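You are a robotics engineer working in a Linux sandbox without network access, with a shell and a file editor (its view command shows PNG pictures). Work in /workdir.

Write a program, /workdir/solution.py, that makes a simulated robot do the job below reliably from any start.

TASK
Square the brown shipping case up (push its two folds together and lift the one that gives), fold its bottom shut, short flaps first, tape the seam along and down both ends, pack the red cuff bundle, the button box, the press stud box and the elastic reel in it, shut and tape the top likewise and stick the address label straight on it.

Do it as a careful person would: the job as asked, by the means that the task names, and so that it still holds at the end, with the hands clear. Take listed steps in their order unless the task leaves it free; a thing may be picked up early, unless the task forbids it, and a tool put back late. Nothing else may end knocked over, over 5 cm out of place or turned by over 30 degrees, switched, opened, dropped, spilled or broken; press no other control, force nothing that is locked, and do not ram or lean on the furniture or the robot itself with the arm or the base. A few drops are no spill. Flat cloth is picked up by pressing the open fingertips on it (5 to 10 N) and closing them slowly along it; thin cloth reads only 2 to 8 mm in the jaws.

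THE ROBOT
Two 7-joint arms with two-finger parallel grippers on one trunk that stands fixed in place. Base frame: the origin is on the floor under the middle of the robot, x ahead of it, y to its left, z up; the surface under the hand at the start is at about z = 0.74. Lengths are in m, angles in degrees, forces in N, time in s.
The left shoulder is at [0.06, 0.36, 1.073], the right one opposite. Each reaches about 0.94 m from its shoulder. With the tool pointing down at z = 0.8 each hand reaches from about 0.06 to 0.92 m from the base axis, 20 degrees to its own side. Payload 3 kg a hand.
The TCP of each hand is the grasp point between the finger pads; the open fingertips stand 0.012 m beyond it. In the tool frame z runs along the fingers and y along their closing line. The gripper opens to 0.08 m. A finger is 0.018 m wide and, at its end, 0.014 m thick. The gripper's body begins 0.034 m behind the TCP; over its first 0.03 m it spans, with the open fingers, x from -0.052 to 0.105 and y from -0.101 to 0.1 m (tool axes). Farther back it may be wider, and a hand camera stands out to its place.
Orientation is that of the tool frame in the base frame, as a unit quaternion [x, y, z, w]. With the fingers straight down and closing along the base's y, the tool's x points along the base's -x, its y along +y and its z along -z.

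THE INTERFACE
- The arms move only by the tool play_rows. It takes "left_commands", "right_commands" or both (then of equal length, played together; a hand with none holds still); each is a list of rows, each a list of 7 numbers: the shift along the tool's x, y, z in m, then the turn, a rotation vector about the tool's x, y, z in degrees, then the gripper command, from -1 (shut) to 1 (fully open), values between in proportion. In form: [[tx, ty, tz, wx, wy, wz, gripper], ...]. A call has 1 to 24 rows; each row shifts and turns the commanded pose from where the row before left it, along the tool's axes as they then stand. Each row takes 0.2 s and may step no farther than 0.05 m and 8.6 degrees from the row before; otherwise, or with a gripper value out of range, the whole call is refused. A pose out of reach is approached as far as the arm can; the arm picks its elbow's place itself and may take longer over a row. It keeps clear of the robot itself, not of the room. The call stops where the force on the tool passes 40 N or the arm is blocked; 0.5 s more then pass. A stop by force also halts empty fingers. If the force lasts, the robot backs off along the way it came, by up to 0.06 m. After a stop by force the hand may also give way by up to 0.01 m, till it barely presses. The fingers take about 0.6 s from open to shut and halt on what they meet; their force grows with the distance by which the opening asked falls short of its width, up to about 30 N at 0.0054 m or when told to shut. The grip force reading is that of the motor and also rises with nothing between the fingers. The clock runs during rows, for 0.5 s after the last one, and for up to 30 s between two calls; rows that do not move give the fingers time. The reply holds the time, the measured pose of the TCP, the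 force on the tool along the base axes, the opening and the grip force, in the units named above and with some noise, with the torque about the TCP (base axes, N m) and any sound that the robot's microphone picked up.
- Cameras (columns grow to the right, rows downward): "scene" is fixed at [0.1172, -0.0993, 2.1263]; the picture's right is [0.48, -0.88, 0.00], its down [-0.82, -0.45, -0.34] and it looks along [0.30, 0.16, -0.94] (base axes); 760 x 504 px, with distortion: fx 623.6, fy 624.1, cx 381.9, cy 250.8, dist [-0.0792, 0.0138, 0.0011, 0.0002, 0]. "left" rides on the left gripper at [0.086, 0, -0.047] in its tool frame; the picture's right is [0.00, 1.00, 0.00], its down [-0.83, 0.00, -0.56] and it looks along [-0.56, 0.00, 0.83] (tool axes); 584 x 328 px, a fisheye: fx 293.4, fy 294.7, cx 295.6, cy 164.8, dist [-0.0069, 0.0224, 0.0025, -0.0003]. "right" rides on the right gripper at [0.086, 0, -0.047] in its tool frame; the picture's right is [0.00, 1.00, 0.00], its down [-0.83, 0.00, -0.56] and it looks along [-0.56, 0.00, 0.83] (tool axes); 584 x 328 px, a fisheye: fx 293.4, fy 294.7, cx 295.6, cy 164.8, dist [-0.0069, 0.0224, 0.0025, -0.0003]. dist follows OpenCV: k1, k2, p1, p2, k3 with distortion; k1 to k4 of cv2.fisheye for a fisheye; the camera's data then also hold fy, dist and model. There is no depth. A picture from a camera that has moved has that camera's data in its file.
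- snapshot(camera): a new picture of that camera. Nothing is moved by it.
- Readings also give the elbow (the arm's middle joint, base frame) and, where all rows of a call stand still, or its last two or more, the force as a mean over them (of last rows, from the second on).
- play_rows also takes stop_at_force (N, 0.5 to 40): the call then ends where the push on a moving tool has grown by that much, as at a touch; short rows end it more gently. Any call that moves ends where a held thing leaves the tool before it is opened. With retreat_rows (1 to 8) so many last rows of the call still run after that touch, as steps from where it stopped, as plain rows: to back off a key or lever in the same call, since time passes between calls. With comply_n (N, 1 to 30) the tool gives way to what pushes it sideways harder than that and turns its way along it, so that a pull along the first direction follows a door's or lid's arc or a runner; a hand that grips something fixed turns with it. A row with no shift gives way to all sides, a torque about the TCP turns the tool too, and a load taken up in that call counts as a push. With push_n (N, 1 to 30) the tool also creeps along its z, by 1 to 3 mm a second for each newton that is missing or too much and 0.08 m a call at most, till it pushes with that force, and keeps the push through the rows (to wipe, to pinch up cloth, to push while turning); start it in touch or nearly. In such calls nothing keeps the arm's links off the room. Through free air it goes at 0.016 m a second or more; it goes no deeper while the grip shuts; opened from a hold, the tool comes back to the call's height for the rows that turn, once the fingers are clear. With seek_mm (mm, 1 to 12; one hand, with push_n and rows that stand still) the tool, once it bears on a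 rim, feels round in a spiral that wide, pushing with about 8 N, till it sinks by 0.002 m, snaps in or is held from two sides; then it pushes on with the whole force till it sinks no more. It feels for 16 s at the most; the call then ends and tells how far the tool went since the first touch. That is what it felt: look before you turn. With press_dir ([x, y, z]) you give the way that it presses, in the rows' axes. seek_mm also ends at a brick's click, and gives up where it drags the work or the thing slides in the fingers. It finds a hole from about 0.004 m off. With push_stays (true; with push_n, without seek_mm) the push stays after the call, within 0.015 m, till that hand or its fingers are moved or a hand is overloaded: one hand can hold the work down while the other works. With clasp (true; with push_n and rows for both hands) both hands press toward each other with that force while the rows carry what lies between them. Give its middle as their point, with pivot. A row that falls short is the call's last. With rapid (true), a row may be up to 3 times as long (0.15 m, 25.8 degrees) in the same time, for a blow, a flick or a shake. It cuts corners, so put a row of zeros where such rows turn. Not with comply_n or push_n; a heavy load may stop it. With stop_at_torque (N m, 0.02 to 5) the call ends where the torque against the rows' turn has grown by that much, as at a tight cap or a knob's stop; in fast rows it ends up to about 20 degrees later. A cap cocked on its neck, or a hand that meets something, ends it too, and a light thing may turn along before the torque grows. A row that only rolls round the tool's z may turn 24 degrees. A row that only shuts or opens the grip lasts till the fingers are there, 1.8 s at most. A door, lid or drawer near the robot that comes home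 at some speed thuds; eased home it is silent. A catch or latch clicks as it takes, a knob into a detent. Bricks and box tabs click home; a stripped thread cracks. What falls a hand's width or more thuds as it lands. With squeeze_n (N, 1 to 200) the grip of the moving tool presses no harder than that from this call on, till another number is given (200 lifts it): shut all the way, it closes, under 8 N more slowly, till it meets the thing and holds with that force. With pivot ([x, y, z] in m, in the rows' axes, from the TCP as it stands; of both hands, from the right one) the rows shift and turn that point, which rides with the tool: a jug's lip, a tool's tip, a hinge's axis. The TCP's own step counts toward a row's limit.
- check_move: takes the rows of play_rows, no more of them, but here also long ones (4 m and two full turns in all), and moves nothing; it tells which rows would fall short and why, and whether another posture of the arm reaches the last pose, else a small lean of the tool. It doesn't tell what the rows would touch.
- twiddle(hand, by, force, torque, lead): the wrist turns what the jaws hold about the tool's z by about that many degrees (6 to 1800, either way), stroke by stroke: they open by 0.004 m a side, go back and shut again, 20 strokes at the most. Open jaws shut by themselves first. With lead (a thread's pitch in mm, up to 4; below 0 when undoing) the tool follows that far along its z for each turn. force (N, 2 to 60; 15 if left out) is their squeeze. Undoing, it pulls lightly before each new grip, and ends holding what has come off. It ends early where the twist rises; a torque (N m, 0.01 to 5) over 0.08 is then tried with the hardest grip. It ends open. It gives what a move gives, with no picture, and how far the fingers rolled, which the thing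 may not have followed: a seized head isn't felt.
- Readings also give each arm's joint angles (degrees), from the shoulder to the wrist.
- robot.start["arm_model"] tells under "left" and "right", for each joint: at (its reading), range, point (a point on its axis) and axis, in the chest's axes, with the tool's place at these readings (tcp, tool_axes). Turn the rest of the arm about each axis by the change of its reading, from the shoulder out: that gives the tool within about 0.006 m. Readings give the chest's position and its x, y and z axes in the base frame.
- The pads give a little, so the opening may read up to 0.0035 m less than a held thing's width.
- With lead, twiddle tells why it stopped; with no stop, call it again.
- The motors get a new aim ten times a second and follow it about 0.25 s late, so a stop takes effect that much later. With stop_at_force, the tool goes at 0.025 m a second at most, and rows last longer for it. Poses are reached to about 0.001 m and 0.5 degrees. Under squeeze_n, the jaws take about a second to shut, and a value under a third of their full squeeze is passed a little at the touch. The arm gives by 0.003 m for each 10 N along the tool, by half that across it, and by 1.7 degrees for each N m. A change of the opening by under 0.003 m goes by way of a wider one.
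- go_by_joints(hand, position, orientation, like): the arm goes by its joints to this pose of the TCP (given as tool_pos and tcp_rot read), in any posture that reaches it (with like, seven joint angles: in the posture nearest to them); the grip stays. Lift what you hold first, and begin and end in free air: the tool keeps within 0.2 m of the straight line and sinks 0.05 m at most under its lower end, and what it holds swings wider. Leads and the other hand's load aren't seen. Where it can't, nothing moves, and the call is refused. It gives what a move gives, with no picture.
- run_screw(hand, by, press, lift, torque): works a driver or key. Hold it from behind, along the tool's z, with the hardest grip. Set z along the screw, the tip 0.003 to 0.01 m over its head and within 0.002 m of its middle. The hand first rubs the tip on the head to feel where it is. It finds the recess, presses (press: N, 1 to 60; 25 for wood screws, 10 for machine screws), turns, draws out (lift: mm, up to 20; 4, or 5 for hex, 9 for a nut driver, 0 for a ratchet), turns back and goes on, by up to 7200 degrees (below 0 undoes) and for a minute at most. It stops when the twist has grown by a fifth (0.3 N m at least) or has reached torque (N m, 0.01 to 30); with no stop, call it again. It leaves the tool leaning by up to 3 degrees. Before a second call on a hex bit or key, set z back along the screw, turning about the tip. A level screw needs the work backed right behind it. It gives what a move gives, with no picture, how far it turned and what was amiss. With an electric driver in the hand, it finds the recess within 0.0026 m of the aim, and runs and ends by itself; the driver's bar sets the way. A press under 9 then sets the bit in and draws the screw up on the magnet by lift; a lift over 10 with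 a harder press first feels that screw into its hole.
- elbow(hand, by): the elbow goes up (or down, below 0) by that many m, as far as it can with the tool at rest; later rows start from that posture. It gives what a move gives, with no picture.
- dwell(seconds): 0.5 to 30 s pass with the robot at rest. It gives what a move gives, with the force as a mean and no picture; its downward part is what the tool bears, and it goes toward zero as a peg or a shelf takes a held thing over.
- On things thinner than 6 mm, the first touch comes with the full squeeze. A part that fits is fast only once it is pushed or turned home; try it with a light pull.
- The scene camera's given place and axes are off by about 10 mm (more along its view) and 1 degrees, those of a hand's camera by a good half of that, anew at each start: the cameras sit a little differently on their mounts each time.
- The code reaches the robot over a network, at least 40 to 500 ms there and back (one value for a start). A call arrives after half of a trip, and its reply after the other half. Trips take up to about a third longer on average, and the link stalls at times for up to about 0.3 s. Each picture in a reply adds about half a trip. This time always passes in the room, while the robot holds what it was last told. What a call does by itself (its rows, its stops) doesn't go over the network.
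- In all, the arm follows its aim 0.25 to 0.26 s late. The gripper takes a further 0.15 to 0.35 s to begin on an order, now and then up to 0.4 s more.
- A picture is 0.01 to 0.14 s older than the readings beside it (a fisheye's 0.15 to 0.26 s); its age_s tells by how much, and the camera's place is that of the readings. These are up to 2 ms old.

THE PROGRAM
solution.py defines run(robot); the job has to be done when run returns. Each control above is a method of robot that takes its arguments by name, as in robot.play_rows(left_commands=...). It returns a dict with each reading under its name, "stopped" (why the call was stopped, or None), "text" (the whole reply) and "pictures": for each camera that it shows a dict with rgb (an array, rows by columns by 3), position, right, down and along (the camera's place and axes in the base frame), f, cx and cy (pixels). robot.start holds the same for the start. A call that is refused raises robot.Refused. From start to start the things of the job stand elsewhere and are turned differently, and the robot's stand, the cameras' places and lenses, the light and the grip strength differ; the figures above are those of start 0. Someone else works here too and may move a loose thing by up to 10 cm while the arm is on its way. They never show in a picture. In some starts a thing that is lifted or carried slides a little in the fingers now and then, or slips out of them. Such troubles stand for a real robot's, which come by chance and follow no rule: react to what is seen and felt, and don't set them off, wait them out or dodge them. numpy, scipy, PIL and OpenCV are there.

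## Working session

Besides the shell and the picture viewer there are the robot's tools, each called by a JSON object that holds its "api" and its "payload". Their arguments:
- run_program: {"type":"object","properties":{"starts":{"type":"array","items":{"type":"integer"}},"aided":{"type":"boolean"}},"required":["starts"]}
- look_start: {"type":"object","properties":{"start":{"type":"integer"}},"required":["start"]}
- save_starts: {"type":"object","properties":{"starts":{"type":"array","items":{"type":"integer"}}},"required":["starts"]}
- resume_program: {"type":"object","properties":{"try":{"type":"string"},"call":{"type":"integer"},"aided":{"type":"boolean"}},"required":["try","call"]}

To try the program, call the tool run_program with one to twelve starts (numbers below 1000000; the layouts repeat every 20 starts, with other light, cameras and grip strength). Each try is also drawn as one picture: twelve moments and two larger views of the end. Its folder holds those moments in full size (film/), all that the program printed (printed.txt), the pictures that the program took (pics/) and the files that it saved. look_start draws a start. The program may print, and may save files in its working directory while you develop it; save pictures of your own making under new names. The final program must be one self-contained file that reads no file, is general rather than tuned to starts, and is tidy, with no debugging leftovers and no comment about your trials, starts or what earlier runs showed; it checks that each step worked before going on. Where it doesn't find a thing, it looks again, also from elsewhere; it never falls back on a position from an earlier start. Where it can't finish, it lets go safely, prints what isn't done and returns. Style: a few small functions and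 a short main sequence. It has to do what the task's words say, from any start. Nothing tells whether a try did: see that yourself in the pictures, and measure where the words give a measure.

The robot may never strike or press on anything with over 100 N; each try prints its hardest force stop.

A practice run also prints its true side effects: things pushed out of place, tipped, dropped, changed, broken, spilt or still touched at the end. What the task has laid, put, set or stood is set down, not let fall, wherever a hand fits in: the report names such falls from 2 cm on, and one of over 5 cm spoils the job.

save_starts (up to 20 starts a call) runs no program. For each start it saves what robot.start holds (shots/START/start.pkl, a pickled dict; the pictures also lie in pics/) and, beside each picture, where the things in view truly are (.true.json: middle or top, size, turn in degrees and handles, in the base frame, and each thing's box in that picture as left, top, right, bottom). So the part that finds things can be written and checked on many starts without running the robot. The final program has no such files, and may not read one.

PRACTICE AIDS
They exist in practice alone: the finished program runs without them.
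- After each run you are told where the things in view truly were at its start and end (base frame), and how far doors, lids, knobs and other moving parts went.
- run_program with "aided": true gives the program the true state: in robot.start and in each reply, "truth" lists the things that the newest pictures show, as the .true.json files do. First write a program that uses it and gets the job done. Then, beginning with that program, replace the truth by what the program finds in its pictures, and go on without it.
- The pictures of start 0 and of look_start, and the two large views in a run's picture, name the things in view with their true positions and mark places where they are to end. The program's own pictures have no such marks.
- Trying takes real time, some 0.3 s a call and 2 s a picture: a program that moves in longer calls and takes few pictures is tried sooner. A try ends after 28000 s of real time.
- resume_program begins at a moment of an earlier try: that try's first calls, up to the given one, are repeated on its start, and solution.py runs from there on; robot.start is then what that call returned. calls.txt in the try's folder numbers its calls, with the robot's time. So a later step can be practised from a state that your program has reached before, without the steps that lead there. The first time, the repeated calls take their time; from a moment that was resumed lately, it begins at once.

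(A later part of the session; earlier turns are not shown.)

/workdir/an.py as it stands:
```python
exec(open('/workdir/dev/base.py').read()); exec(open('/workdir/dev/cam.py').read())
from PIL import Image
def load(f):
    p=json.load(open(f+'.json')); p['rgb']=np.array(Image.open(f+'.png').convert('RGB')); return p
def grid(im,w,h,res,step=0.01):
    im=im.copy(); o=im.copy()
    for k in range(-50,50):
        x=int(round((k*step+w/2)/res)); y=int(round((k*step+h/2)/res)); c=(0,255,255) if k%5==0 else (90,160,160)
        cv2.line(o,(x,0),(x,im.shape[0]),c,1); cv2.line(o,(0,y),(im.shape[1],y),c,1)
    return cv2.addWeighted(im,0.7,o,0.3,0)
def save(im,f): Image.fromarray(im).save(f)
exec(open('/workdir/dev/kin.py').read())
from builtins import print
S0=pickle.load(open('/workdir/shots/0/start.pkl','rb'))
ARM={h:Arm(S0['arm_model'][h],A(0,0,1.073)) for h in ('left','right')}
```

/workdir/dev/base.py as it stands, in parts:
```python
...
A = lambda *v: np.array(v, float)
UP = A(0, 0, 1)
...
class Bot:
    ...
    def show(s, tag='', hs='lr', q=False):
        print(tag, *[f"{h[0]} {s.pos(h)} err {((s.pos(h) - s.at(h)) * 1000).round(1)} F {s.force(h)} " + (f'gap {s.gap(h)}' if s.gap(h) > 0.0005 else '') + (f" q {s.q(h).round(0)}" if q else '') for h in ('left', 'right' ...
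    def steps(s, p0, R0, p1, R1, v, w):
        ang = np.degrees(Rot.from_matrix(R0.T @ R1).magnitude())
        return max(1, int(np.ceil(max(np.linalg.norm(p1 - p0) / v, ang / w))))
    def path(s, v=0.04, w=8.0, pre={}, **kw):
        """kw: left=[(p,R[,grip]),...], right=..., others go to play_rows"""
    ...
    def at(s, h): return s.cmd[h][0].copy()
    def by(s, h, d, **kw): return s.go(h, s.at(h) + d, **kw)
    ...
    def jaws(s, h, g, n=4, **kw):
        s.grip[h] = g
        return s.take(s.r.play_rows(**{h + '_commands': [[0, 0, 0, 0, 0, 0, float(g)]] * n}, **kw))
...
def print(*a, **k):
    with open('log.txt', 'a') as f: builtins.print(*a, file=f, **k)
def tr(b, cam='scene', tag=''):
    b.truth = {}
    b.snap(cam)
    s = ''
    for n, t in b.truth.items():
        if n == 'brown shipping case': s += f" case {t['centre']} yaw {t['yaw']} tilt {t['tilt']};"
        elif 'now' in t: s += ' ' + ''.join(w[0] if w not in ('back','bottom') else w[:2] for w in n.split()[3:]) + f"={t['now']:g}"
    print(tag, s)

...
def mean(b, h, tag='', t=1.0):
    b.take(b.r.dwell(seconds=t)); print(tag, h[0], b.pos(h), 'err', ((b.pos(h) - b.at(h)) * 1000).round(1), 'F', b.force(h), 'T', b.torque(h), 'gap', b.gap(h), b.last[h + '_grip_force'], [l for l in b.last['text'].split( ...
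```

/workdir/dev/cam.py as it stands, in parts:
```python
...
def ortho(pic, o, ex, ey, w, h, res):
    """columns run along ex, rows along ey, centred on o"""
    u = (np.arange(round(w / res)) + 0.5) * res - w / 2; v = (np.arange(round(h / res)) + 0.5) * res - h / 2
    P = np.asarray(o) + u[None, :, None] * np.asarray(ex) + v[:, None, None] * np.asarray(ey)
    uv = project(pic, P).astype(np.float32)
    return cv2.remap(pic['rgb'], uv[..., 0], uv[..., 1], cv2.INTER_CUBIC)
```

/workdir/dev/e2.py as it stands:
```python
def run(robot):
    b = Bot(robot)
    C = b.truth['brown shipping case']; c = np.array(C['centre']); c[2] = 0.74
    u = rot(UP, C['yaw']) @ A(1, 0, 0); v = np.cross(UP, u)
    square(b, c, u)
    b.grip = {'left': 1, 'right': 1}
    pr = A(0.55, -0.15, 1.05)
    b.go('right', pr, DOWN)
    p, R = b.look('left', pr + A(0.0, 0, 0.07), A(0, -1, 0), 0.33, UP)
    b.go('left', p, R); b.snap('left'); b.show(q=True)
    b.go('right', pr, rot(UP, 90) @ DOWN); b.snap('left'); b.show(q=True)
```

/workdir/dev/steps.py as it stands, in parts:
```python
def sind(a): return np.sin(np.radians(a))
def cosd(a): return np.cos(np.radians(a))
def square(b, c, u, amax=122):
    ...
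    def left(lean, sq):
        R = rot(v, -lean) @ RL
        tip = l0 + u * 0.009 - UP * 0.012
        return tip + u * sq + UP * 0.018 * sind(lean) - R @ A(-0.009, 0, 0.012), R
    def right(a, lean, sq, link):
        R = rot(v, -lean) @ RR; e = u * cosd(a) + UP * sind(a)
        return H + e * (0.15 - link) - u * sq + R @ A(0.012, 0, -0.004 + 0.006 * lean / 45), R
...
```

{"api": "run_program", "payload": {"starts": [15], "aided": true}}

```text
start 15: the program ran to its end; ended at 57 s after 41 calls; force stops 0; side effects: none; picture: runs/008_start15/film.png
truly, at the start (base frame, m): brown shipping case middle [0.522, 0.045, 0.742], turned -101.0 degrees; red cuff bundle middle [0.52, 0.424, 0.762], turned 75.0 degrees; brown shipping case inside top [0.478, 0.053, 0.818], turned -101.0 degrees; button box middle [0.642, 0.388, 0.762], turned 159.0 degrees; press stud box middle [0.666, 0.469, 0.764], turned 167.0 degrees; elastic reel middle [0.537, 0.509, 0.766], turned 73.0 degrees; address label middle [0.853, -0.194, 0.815], turned -78.0 degrees; brown shipping case back bottom flap middle [0.407, -0.086, 0.751], turned to 0.0 degrees (shut 90.0, open 0.0); brown shipping case right bottom flap middle [0.404, -0.121, 0.744], turned to -0.0 degrees (shut 90.0, open 0.0); brown shipping case back wall middle [0.494, -0.102, 0.751], turned to 178.0 degrees (shut 90.0, open 0.0); brown shipping case right wall middle [0.487, -0.137, 0.744], turned to 2.0 degrees (shut 90.0, open 0.0); brown shipping case front bottom flap middle [0.435, 0.062, 0.742], turned to 0.0 degrees (shut 90.0, open 0.0); brown shipping case left bottom flap middle [0.445, 0.095, 0.748], turned to 0.0 degrees (shut 90.0, open 0.0); brown shipping case left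 wall middle [0.529, 0.08, 0.748], turned to 2.0 degrees (shut 90.0, open 0.0); brown shipping case back top flap middle [0.581, -0.119, 0.751], turned to 0.0 degrees (shut 90.0, open 0.0); grey trims tray middle [0.587, 0.448, 0.748], turned 73.0 degrees
truly, at the end (base frame, m): red cuff bundle middle [0.52, 0.424, 0.762], turned 75.0 degrees; brown shipping case inside top [0.482, 0.092, 0.818], turned -98.0 degrees; button box middle [0.642, 0.388, 0.762], turned 159.0 degrees; press stud box middle [0.666, 0.469, 0.764], turned 167.0 degrees; elastic reel middle [0.537, 0.509, 0.766], turned 73.0 degrees; address label middle [0.853, -0.194, 0.815], turned -78.0 degrees; brown shipping case back top flap middle [0.595, -0.062, 0.806], turned to 0.0 degrees (shut 90.0, open 0.0); brown shipping case back wall middle [0.507, -0.05, 0.806], turned to 156.2 degrees (shut 90.0, open 0.0); brown shipping case right top flap middle [0.585, -0.104, 0.772], turned to -0.0 degrees (shut 90.0, open 0.0); brown shipping case right wall middle [0.501, -0.092, 0.772], turned to 23.8 degrees (shut 90.0, open 0.0); brown shipping case back bottom flap middle [0.419, -0.038, 0.806], turned to 0.0 degrees (shut 90.0, open 0.0); brown shipping case right bottom flap middle [0.417, -0.08, 0.772], turned to -0.0 degrees (shut 90.0, open 0.0); red tape gun middle [0.606, -0.364, 0.769], turned 27.0 degrees; brown shipping case left top flap middle [0.616, 0.116, 0.776], turned to 0.1 degrees (shut 90.0, open 0.0); brown shipping case left wall middle [0.532, 0.128, 0.776], turned to 23.8 degrees (shut 90.0, open 0.0); brown shipping case left bottom flap middle [0.448, 0.139, 0.776], turned to 0.1 degrees (shut 90.0, open 0.0)
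truly, parts that move: brown shipping case back bottom flap turns from 90 (shut) to 0 (open) degrees: 0 at the start, 0 to 0 on the way, 0 at the end; brown shipping case right bottom flap turns from 90 (shut) to 0 (open) degrees: -0 at the start, -0 to -0 on the way, -0 at the end; brown shipping case back wall turns from 90 (shut) to 0 (open) degrees: 178 at the start, 107.3 to 178 on the way, 156.2 at the end; brown shipping case right wall turns from 90 (shut) to 0 (open) degrees: 2 at the start, 2 to 72.7 on the way, 23.8 at the end; brown shipping case front bottom flap turns from 90 (shut) to 0 (open) degrees: 0 at the start, 0 to 0.6 on the way, 0.6 at the end; brown shipping case left bottom flap turns from 90 (shut) to 0 (open) degrees: 0 at the start, 0 to 0.1 on the way, 0.1 at the end; brown shipping case left wall turns from 90 (shut) to 0 (open) degrees: 2 at the start, 2 to 72.7 on the way, 23.8 at the end; brown shipping case back top flap turns from 90 (shut) to 0 (open) degrees: 0 at the start, 0 to 0 on the way, 0 at the end
```

```bash
cd /workdir; ./lg 1 190; R=$(ls -d runs/* | tail -1); python3 - <<E
from an import *
import glob
fs=sorted(glob.glob('$R/pics/*_left.png'))[1:]
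ims=[grid(ortho(load(f[:-4]),A(0.55,-0.15,1.15),A(-1,0,0),-UP,0.4,0.3,0.0006),0.4,0.3,0.0006) for f in fs]
save(np.hstack(ims),'v/a.png')
E
```

```text
pushed l [0.5466 0.1642 0.7546] err [3.3 9.7 1.1] F [ 4.1 22.2  2.8]  r [ 0.4713 -0.2154  0.7529] err [-2.  -8.9  0.2] F [ -5.1 -24.    4. ]  
7 l [0.5466 0.1646 0.7545] err [ 3.3 10.1  1. ] F [ 4.7 23.7  4. ]  r [ 0.471  -0.2139  0.7657] err [-2.5 -8.5 -0.1] F [ -5.5 -22.2   1. ]  
12 l [0.5467 0.1649 0.7544] err [3.  8.5 0.9] F [ 4.6 20.   4.6]  r [ 0.4714 -0.2125  0.7784] err [-2.2 -7.3 -0.3] F [ -4.8 -21.3   2. ]  
22 l [0.5466 0.1652 0.7543] err [2.4 5.8 0.8] F [ 2.4 14.5  0.7]  r [ 0.4738 -0.2054  0.8045] err [-0.6 -4.7  0.8] F [ -2.7 -13.1   1.8]  
32 l [0.5464 0.1657 0.754 ] err [1.8 4.4 0.5] F [ 2.3 11.7 -0.1]  r [ 0.4759 -0.1947  0.8275] err [-0.4 -3.7  0.5] F [ -2.5 -11.4   4. ]  
42 l [0.5458 0.1655 0.7543] err [1.  3.2 0.8] F [ 1.7  8.1 -0.9]  r [ 0.4795 -0.1787  0.8507] err [ 0.2 -2.8  2.1] F [-1.  -7.   3.9]  
52 l [0.5464 0.1668 0.7537] err [ 1.4  3.3 -0.7] F [ 1.3  9.4 -1.7]  r [ 0.4839 -0.1586  0.8698] err [ 0.9 -2.   2.7] F [-2.8 -7.3  5.6]  
  case [0.523, 0.048, 0.742] yaw -101.0 tilt 0; lw=52.6 rw=52.6 ltf=0 lbof=0 baw=127.4 rbof=-0 rtf=-0 babof=0 batf=0
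62 l [0.5472 0.168  0.7557] err [1.7 2.3 0.5] F [ 0.5  6.2 -1.6]  r [ 0.4879 -0.1363  0.8848] err [ 0.7 -1.1  3.7] F [-1.5 -7.9  9.2]  
  case [0.524, 0.048, 0.744] yaw -101.0 tilt 1; lw=63.2 rw=63.2 ltf=0 lbof=0 baw=116.8 rbof=-0 rtf=-0 babof=0 batf=0
72 l [0.5478 0.1693 0.7571] err [1.9 1.5 1.2] F [ 0.7  3.5 -2. ]  r [ 0.4924 -0.1145  0.895 ] err [ 0.7 -2.8  5. ] F [-1.7 -7.2 11.9]  
  case [0.524, 0.048, 0.745] yaw -101.0 tilt 2; lw=72.7 rw=72.7 ltf=0 lbof=0 baw=107.3 rbof=-0 rtf=-0 babof=0 batf=0
before r [ 0.4926 -0.1143  0.8949] err [ 0.9 -2.6  4.9] F [-2.6 -5.9 11.9] T [0.03 0.04 0.02] gap 0.0001 18.3 []
left gone r [ 0.4924 -0.1135  0.8923] err [ 0.7 -1.8  2.3] F [-0.4 -2.4  3.1] T [ 0.   -0.02 -0.02] gap 0.0001 17.9 []
  case [0.525, 0.056, 0.745] yaw -101.0 tilt 1; lw=69.1 rw=69.1 ltf=0 lbof=0 baw=110.9 rbof=-0 rtf=-0 babof=0 batf=0
80 r [ 0.4958 -0.0926  0.8963] err [ 0.2 -0.5  1. ] F [ 0.9  0.1 -0.5]  
  case [0.526, 0.086, 0.742] yaw -98.0 tilt 0; baw=156.2 rw=23.8 babof=0 batf=0 rbof=-0 rtf=-0 lw=23.8 ltf=0.1
90 r [ 0.5002 -0.0672  0.8974] err [-0.2 -0.2 -0.2] F [-0.6 -0.5 -1. ]  
  case [0.526, 0.086, 0.742] yaw -98.0 tilt 0; baw=156.2 babof=0 rw=23.8 batf=0 rbof=-0 rtf=-0 lw=23.8 ltf=0.1
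100 r [ 0.5055 -0.0417  0.895 ] err [ 0.2  0.2 -0.3] F [-0.4  0.6 -0.1]  
  case [0.526, 0.086, 0.742] yaw -98.0 tilt 0; baw=156.2 babof=0 batf=0 rw=23.8 rbof=-0 rtf=-0 lw=23.8 fbof=0.6 ftf=0.3
110 r [ 0.5106 -0.0178  0.8893] err [ 0.5 -0.5 -0.3] F [ 0.2 -0.9  0.2]  
  case [0.526, 0.086, 0.742] yaw -98.0 tilt 0; baw=156.2 babof=0 batf=0 rw=23.8 rbof=-0 rtf=-0 lw=23.8 fbof=0.6 ftf=0.3
122 r [0.5155 0.0094 0.876 ] err [ 0.1 -0.6 -0.1] F [0.1 1.1 0. ]  
  case [0.526, 0.086, 0.742] yaw -98.0 tilt 0; baw=156.2 babof=0 batf=0 rw=23.8 lw=23.8 rbof=-0 rtf=-0 lbof=0.1 ltf=0.1
over r [0.5156 0.0093 0.8762] err [ 0.2 -0.7  0.1] F [ 0.6 -0.2 -0.8] T [0.   0.02 0.  ] gap 0.0001 18.2 []
  case [0.526, 0.086, 0.742] yaw -98.0 tilt 0; baw=156.2 rw=23.8 babof=0 batf=0 rbof=-0 rtf=-0 lw=23.8 ltf=0.1
  case [0.526, 0.086, 0.742] yaw -98.0 tilt 0; baw=156.2 babof=0 rw=23.8 batf=0 rbof=-0 rtf=-0 lw=23.8 ltf=0.1
 l [0.5517 0.0937 1.1662] err [1.7 0.7 1.2] F [-0.3  0.3 -0.7] gap 0.0801 q [ -14.   -8.   27.  124.   66.   67. -107.] r [ 0.5513 -0.1508  1.0497] err [ 1.3 -0.8 -0.3] F [ 0.   0.8 -0.2] ga
 l [0.5517 0.0939 1.1662] err [1.7 0.9 1.2] F [0.  0.4 0.6] gap 0.0801 q [ -14.   -8.   27.  124.   66.   67. -107.] r [ 0.5511 -0.1503  1.0501] err [ 1.1 -0.3  0.1] F [-1.2 -0.7  0.2] gap 0
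```

View /workdir/v/a.png

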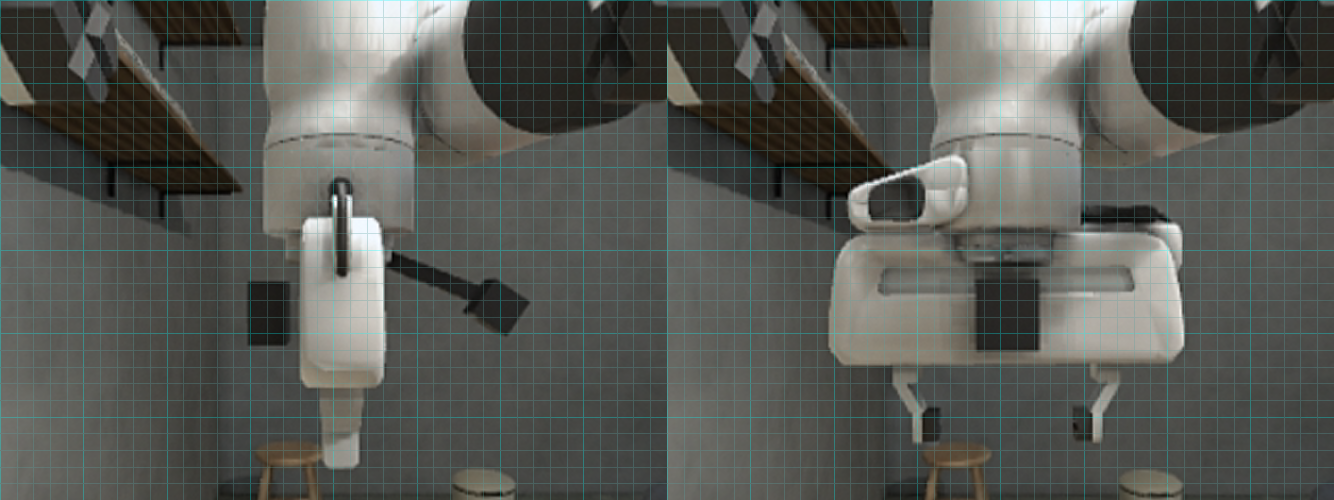

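```bash
cd /workdir
python3 - <<'E'
s=open('dev/steps.py').read()
i=s.index("    P = [(7")
s=s[:i]+'''    P = [(7, 0, 0, 0.010, 0), (12, 0, 0, 0.008, 0), (22, 0, 0, 0.004, 0), (32, 0, 0, 0.002, 0), (42, 0, 5, 0.001, 0), (52, 6, 10, 0.0005, 0), (62, 13, 15, 0.0, 0.0), (72, 20, 20, 0.0, 0.0)]
    for a, ll, lr, sq, link in P:
        b.path(left=[left(ll, sq)], right=[right(a, lr, sq, link)], v=0.006, w=3)
        if a > 40: mean(b, 'right', a, 2); mean(b, 'left', a, 0.5); tr(b)
    for a, ll, lr, sq, link in P[::-1][1:6]:
        b.path(left=[left(ll, min(sq, 0.001))], right=[right(a, lr, min(sq, 0.001), link)], v=0.006, w=3); mean(b, 'right', a, 2); tr(b)
    for a, ll, lr, sq, link in P[3:] + [(80, 27, 35, 0, 0)]:
        b.path(left=[left(ll, sq)], right=[right(a, lr, sq, link)], v=0.006, w=3)
    mean(b, 'right', a, 2); mean(b, 'left', a, 0.5); tr(b)
    R = b.cmd['right'][1]
    b.jaws('right', -1, 10, push_n=8, press_dir=[float(x) for x in R.T @ -(u * cosd(70) + UP * sind(70))]); b.show('push'); print(b.last['text'][-200:]); tr(b)
    b.by('left', -u * 0.01); mean(b, 'right', 'left gone'); tr(b)
    b.path(left=[(b.at('left') + UP * 0.15 - u * 0.12, RL)])
    for a, lr, link in [(90, 38, 0.003), (100, 38, 0.003), (110, 38, 0.002), (amax, 38, 0.002)]:
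        b.path(right=[right(a, lr, 0, link)], v=0.006, w=3); mean(b, 'right', a); tr(b)
    for a in (110, 100, 90, 80):
        b.path(right=[right(a, 38, 0, 0.001)], v=0.01); mean(b, 'right', a); tr(b)
    b.by('right', u * 0.03 + UP * 0.06); tr(b)
'''
s=s.replace("UP * 0.018 * sind(lean)","UP * 0.010 * sind(lean)")
open('dev/steps.py','w').write(s)
s=open('dev/e2.py').read()
open('dev/e2.py','w').write(s[:s.index("    b.grip = {")])
s=open('dev/base.py').read()
s=s.replace("""        elif 'now' in t:""","""        elif 'now' in t and (abs(t['now']) > 1.5 and 'wall' not in n or 'wall' in n and 'w=' not in s):""")
open('dev/base.py','w').write(s)
E
cat dev/base.py dev/steps.py dev/e2.py > solution.py
```

```text
(no output)
```

{"api": "run_program", "payload": {"starts": [15], "aided": true}}

```text
start 15: the program ran to its end; ended at 111 s after 81 calls; force stops 2, the hardest at 40 N; side effects: none; picture: runs/009_start15/film.png
truly, at the start (base frame, m): brown shipping case middle [0.522, 0.045, 0.742], turned -101.0 degrees; red cuff bundle middle [0.52, 0.424, 0.762], turned 75.0 degrees; brown shipping case inside top [0.478, 0.053, 0.818], turned -101.0 degrees; button box middle [0.642, 0.388, 0.762], turned 159.0 degrees; press stud box middle [0.666, 0.469, 0.764], turned 167.0 degrees; elastic reel middle [0.537, 0.509, 0.766], turned 73.0 degrees; address label middle [0.853, -0.194, 0.815], turned -78.0 degrees; brown shipping case back bottom flap middle [0.407, -0.086, 0.751], turned to 0.0 degrees (shut 90.0, open 0.0); brown shipping case right bottom flap middle [0.404, -0.121, 0.744], turned to -0.0 degrees (shut 90.0, open 0.0); brown shipping case back wall middle [0.494, -0.102, 0.751], turned to 178.0 degrees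 (shut 90.0, open 0.0); brown shipping case right wall middle [0.487, -0.137, 0.744], turned to 2.0 degrees (shut 90.0, open 0.0); brown shipping case front bottom flap middle [0.435, 0.062, 0.742], turned to 0.0 degrees (shut 90.0, open 0.0); brown shipping case left bottom flap middle [0.445, 0.095, 0.748], turned to 0.0 degrees (shut 90.0, open 0.0); brown shipping case left wall middle [0.529, 0.08, 0.748], turned to 2.0 degrees (shut 90.0, open 0.0); brown shipping case back top flap middle [0.581, -0.119, 0.751], turned to 0.0 degrees (shut 90.0, open 0.0); grey trims tray middle [0.587, 0.448, 0.748], turned 73.0 degrees
truly, at the end (base frame, m): brown shipping case middle [0.532, 0.1, 0.742], turned -101.0 degrees; red cuff bundle middle [0.52, 0.424, 0.762], turned 75.0 degrees; brown shipping case inside top [0.488, 0.108, 0.818], turned -101.0 degrees; button box middle [0.642, 0.388, 0.762], turned 159.0 degrees; press stud box middle [0.666, 0.469, 0.764], turned 167.0 degrees; elastic reel middle [0.537, 0.509, 0.766], turned 73.0 degrees; address label middle [0.853, -0.194, 0.815], turned -78.0 degrees; brown shipping case back wall middle [0.508, -0.02, 0.832], turned to 144.7 degrees (shut 90.0, open 0.0); brown shipping case right wall middle [0.499, -0.069, 0.786], turned to 35.3 degrees (shut 90.0, open 0.0); brown shipping case back top flap middle [0.596, -0.037, 0.832], turned to 0.0 degrees (shut 90.0, open 0.0); brown shipping case back bottom flap middle [0.421, -0.003, 0.832], turned to 0.0 degrees (shut 90.0, open 0.0); brown shipping case left wall middle [0.542, 0.149, 0.789], turned to 35.3 degrees (shut 90.0, open 0.0); brown shipping case right top flap middle [0.582, -0.086, 0.785], turned to -0.0 degrees (shut 90.0, open 0.0);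 brown shipping case right bottom flap middle [0.415, -0.053, 0.785], turned to -0.0 degrees (shut 90.0, open 0.0); brown shipping case left top flap middle [0.625, 0.132, 0.789], turned to 0.0 degrees (shut 90.0, open 0.0); brown shipping case left bottom flap middle [0.458, 0.165, 0.789], turned to 0.0 degrees (shut 90.0, open 0.0)
truly, parts that move: brown shipping case back bottom flap turns from 90 (shut) to 0 (open) degrees: 0 at the start, 0 to 0 on the way, 0 at the end; brown shipping case right bottom flap turns from 90 (shut) to 0 (open) degrees: -0 at the start, -0 to -0 on the way, -0 at the end; brown shipping case back wall turns from 90 (shut) to 0 (open) degrees: 178 at the start, 97 to 178 on the way, 144.7 at the end; brown shipping case right wall turns from 90 (shut) to 0 (open) degrees: 2 at the start, 2 to 83 on the way, 35.3 at the end; brown shipping case front bottom flap turns from 90 (shut) to 0 (open) degrees: 0 at the start, 0 to 0.1 on the way, 0.1 at the end; brown shipping case left bottom flap turns from 90 (shut) to 0 (open) degrees: 0 at the start, 0 to 0 on the way, 0 at the end; brown shipping case left wall turns from 90 (shut) to 0 (open) degrees: 2 at the start, 2 to 83 on the way, 35.3 at the end; brown shipping case back top flap turns from 90 (shut) to 0 (open) degrees: 0 at the start, 0 to 0 on the way, 0 at the end
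```

```bash
cd /workdir; ./lg 1 190 | sed 's/ T \[.*//'
```

```text
pushed l [0.5466 0.1642 0.7546] err [3.3 9.7 1.1] F [ 4.1 22.2  2.8]  r [ 0.4713 -0.2154  0.7529] err [-2.  -8.9  0.2] F [ -5.1 -24.    4. ]  
42 r [ 0.4789 -0.1791  0.8497] err [-0.1 -1.9  1.5] F [-0.9 -6.   4.3]
42 l [0.5463 0.1661 0.7541] err [1.3 2.8 0.6] F [ 1.3  6.3 -1.2]
  case [0.523, 0.048, 0.742] yaw -101.0 tilt 0; lw=42.2
52 r [ 0.4835 -0.1605  0.8684] err [ 0.9 -1.9  2. ] F [-1.2 -4.8  3.9]
52 l [0.5467 0.167  0.7534] err [ 1.4  2.  -0.1] F [ 1.   5.3 -1.3]
  case [0.523, 0.048, 0.742] yaw -101.0 tilt 0; lw=52.2
62 r [ 0.4875 -0.1371  0.8836] err [0.7 0.2 2.6] F [-1.4 -3.9  5.9]
62 l [0.5468 0.169  0.7542] err [1.1 2.3 0.8] F [ 0.7  5.  -1.6]
  case [0.523, 0.049, 0.743] yaw -101.0 tilt 1; lw=63.3
   !! ['stopped in row 2 (left hand): the force on the tool passed its limit at 40 N (the readings are from after the stop); the commanded pose is now the measured one']
72 r [ 0.4881 -0.1357  0.8847] err [ 0.1 -0.1  0. ] F [-0.3 -2.   0.5]
72 l [0.5467 0.1691 0.7541] err [ 0.  -0.7 -0.2] F [-0.1  2.   0. ]
  case [0.524, 0.047, 0.742] yaw -101.0 tilt 0; lw=63.6
62 r [ 0.4866 -0.138   0.8834] err [-0.2 -0.7  2.4] F [ 0.2 -4.1  5.1]
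  case [0.524, 0.047, 0.742] yaw -101.0 tilt 0; lw=62.7
52 r [ 0.4816 -0.1593  0.8673] err [-1.  -0.7  0.9] F [-0.6 -3.6  1.4]
  case [0.523, 0.045, 0.742] yaw -101.0 tilt 0; lw=54.5
42 r [ 0.4789 -0.1776  0.8481] err [-0.1 -0.4 -0.1] F [-1.2 -3.2  0.6]
  case [0.523, 0.045, 0.742] yaw -101.0 tilt 0; lw=45.1
32 r [ 0.4758 -0.1931  0.8284] err [-0.1 -0.2  1.4] F [-0.5 -3.   0.9]
  case [0.522, 0.045, 0.742] yaw -101.0 tilt 0; lw=35.7
22 r [ 0.4735 -0.2052  0.8044] err [-0.2 -0.6  0.7] F [-1.  -2.2  1.7]
  case [0.523, 0.046, 0.742] yaw -101.0 tilt 0; lw=25.3
   !! ['stopped in row 5 (left hand): the force on the tool passed its limit at 40 N (the readings are from after the stop); the commanded pose is now the measured one']
80 r [ 0.4955 -0.0941  0.8968] err [ 0.1 -1.2 -0.8] F [ 0.4 -3.6  0. ]
80 l [0.5466 0.1697 0.7548] err [0.6 1.  2.2] F [0.6 4.4 5.3]
  case [0.522, 0.043, 0.742] yaw -101.0 tilt 0; lw=82.5
push l [0.5466 0.1697 0.7548] err [0.6 1.  2.2] F [-0.3  5.5  4.6]  r [ 0.4956 -0.0929  0.8968] err [ 0.2 -0.  -0.8] F [-1.1 -4.5  7.1]  
low a turn about the tool's z of: [200.0, -190.0]
chest position: [-0.0002, -0.0002, 1.0729]
chest axes: [[1.0, 0.0, 0.0002], [0.0, 1.0, 0.0], [-0.0002, 0.0, 1.0]]
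stops so far: 2, the hardest at 40 N
  case [0.522, 0.043, 0.742] yaw -101.0 tilt 0; lw=83
left gone r [ 0.496  -0.092   0.8958] err [ 0.6  0.9 -1.8] F [-1.4 -1.8  5.1]
  case [0.523, 0.049, 0.742] yaw -101.0 tilt 0; lw=81.2
90 r [ 0.5003 -0.0666  0.893 ] err [-0.1  0.6 -4. ] F [-0.3 -0.5 -0.1]
  case [0.532, 0.1, 0.742] yaw -101.0 tilt 0; baw=144.7
100 r [ 0.505  -0.0414  0.8912] err [-0.3  0.7 -3.6] F [-0.1 -0.7 -0.1]
  case [0.532, 0.1, 0.742] yaw -101.0 tilt 0; baw=144.7
110 r [ 0.5107 -0.0166  0.8857] err [ 0.7  0.9 -3.4] F [-0.2  0.1 -1. ]
  case [0.532, 0.1, 0.742] yaw -101.0 tilt 0; baw=144.7
122 r [0.5158 0.011  0.8724] err [ 0.5  1.2 -3.2] F [ 0.  -0.5  0.3]
  case [0.532, 0.1, 0.742] yaw -101.0 tilt 0; baw=144.7
110 r [ 0.5106 -0.0158  0.8864] err [ 0.5  1.4 -3.7] F [ 0.4  0.  -0.8]
  case [0.532, 0.1, 0.742] yaw -101.0 tilt 0; baw=144.7
100 r [ 0.5051 -0.0415  0.8938] err [-0.2  0.3 -3. ] F [-1.  -1.   0.2]
  case [0.532, 0.1, 0.742] yaw -101.0 tilt 0; baw=144.7
90 r [ 0.5007 -0.0664  0.8958] err [ 0.3  0.8 -3.2] F [1.  0.2 0.8]
  case [0.532, 0.1, 0.742] yaw -101.0 tilt 0; baw=144.7
80 r [ 0.4963 -0.0913  0.8936] err [ 0.9  1.3 -3.2] F [0.5 0.2 0.1]
  case [0.532, 0.1, 0.742] yaw -101.0 tilt 0; baw=144.7
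  case [0.532, 0.1, 0.742] yaw -101.0 tilt 0; baw=144.7
```

```bash
cd /workdir; ls; cat dev/base.py
```

```text
an.py
dev
k1.py
lg
mont.py
pics
runs
shots
solution.py
start0
tr.py
v
import numpy as np, cv2, json, pickle
from scipy.spatial.transform import Rotation as Rot, Slerp
np.set_printoptions(precision=4, suppress=True, linewidth=160)
A = lambda *v: np.array(v, float)
UP = A(0, 0, 1)
def unit(v):
    v = np.asarray(v, float); return v / np.linalg.norm(v)
def rot(axis, deg):
    return Rot.from_rotvec(unit(axis) * np.radians(deg)).as_matrix()
def frame(z, x=None, y=None):
    z = unit(z)
    if x is not None:
        x = unit(np.asarray(x, float) - z * np.dot(x, z)); y = np.cross(z, x)
    else:
        y = unit(np.asarray(y, float) - z * np.dot(y, z)); x = np.cross(y, z)
    return np.column_stack([x, y, z])
DOWN = frame([0, 0, -1], x=[-1, 0, 0])

class Bot:
    def __init__(s, robot):
        s.r = robot; s.truth = {}; s.n = 0
        s.take(robot.start)
        s.cmd = {h: (s.pos(h), s.R(h)) for h in ('left', 'right')}
        s.grip = {h: min(1, s.gap(h) / 0.04 - 1) if s.gap(h) > 0.075 else -1 for h in ('left', 'right')}
    def take(s, rep):
        if 'left_tool_pos' in rep: s.last = rep
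        for t in rep.get('truth', []) or []:
            s.truth[t['name']] = t
        return rep
    def pos(s, h): return np.array(s.last[h + '_tool_pos'])
    def R(s, h): return Rot.from_quat(s.last[h + '_tcp_rot']).as_matrix()
    def force(s, h): return np.array(s.last[h + '_force'])
    def torque(s, h): return np.array(s.last[h + '_ft_torque'])
    def gap(s, h): return s.last[h + '_finger_gap']
    def q(s, h): return np.array(s.last[h + '_joint angles'])
    def show(s, tag='', hs='lr', q=False):
        print(tag, *[f"{h[0]} {s.pos(h)} err {((s.pos(h) - s.at(h)) * 1000).round(1)} F {s.force(h)} " + (f'gap {s.gap(h)}' if s.gap(h) > 0.0005 else '') + (f" q {s.q(h).round(0)}" if q else '') for h in ('left', 'right') if h[0] in hs], (s.last['stopped'] or '')[:60])
    def steps(s, p0, R0, p1, R1, v, w):
        ang = np.degrees(Rot.from_matrix(R0.T @ R1).magnitude())
        return max(1, int(np.ceil(max(np.linalg.norm(p1 - p0) / v, ang / w))))
    def path(s, v=0.04, w=8.0, pre={}, **kw):
        """kw: left=[(p,R[,grip]),...], right=..., others go to play_rows"""
        way = {h: kw.pop(h) for h in ('left', 'right') if h in kw}
        cur = {h: s.cmd[h] for h in way}
        rows = {h: [] for h in way}
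        for i in range(len(next(iter(way.values())))):
            n = max(s.steps(*cur[h], np.asarray(way[h][i][0]), way[h][i][1], v, w) for h in way)
            for h in way:
                p0, R0 = cur[h]; p1, R1 = np.asarray(way[h][i][0], float), way[h][i][1]
                if len(way[h][i]) > 2: s.grip[h] = way[h][i][2]
                rv = Rot.from_matrix(R0.T @ R1).as_rotvec() / n
                Rk = R0
                for k in range(n):
                    rows[h].append([*map(float, Rk.T @ (p1 - p0) / n), *map(float, np.degrees(rv)), float(s.grip[h])])
                    Rk = Rk @ Rot.from_rotvec(rv).as_matrix()
                cur[h] = (p1, R1)
        N = len(next(iter(rows.values())))
        for k in range(0, N, 24):
            rep = s.take(s.r.play_rows(**{h + '_commands': rows[h][k:k + 24] for h in rows}, **kw))
            if rep['stopped']: break
        for h in way:
            s.cmd[h] = (s.pos(h), s.R(h)) if rep['stopped'] or 'push_n' in kw or 'comply_n' in kw else cur[h]
        if rep['stopped'] and 'now the measured' in rep['stopped']:
            s.cmd = {h: (s.pos(h), s.R(h)) for h in s.cmd}
        extra = [l for l in rep['text'].split('\n') if ':' not in l[:22] and 'allow a turn' not in l]
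        if extra and 'stop_at_force' not in kw: print('   !!', extra)
        return rep
    def at(s, h): return s.cmd[h][0].copy()
    def by(s, h, d, **kw): return s.go(h, s.at(h) + d, **kw)
    def go(s, h, p, R=None, **kw):
        return s.path(**{h: [(p, s.cmd[h][1] if R is None else R)]}, **kw)
    def jaws(s, h, g, n=4, **kw):
        s.grip[h] = g
        return s.take(s.r.play_rows(**{h + '_commands': [[0, 0, 0, 0, 0, 0, float(g)]] * n}, **kw))
    def joints(s, h, p, R, like=None):
        kw = {} if like is None else {'like': [float(a) for a in like]}
        rep = s.take(s.r.go_by_joints(hand=h, position=[float(a) for a in p], orientation=[float(a) for a in Rot.from_matrix(R).as_quat()], **kw))
        s.cmd[h] = (s.pos(h), s.R(h)) if rep['stopped'] else (np.array(p, float), R)
        return rep
    def snap(s, cam):
        return s.take(s.r.snapshot(camera=cam))['pictures'][cam]
    def look(s, h, target, along, dist, down_hint):
        """put the hand camera at target - along*dist"""
        along = unit(along)
        C = frame(along, y=down_hint)  # x=right,y=down,z=along
        Ct = np.column_stack([[0, 1, 0], unit([-0.829, 0, -0.559]), unit([-0.559, 0, 0.829])])
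        R = C @ Ct.T
        p = np.asarray(target) - along * dist - R @ A(0.086, 0, -0.047)
        return p, R
import builtins
_log = []
def print(*a, **k):
    with open('log.txt', 'a') as f: builtins.print(*a, file=f, **k)
def tr(b, cam='scene', tag=''):
    b.truth = {}
    b.snap(cam)
    s = ''
    for n, t in b.truth.items():
        if n == 'brown shipping case': s += f" case {t['centre']} yaw {t['yaw']} tilt {t['tilt']};"
        elif 'now' in t and (abs(t['now']) > 1.5 and 'wall' not in n or 'wall' in n and 'w=' not in s): s += ' ' + ''.join(w[0] if w not in ('back','bottom') else w[:2] for w in n.split()[3:]) + f"={t['now']:g}"
    print(tag, s)

def gunpose(roller, d, lean):
    gx = -(UP * np.cos(np.radians(lean)) + d * np.sin(np.radians(lean))); gz = np.cross(UP, d)
    return np.asarray(roller, float), np.column_stack([gx, np.cross(gz, gx), gz])
def mean(b, h, tag='', t=1.0):
    b.take(b.r.dwell(seconds=t)); print(tag, h[0], b.pos(h), 'err', ((b.pos(h) - b.at(h)) * 1000).round(1), 'F', b.force(h), 'T', b.torque(h), 'gap', b.gap(h), b.last[h + '_grip_force'], [l for l in b.last['text'].split('\n') if ':' not in l[:22] or 'sound' in l or 'hear' in l])
```

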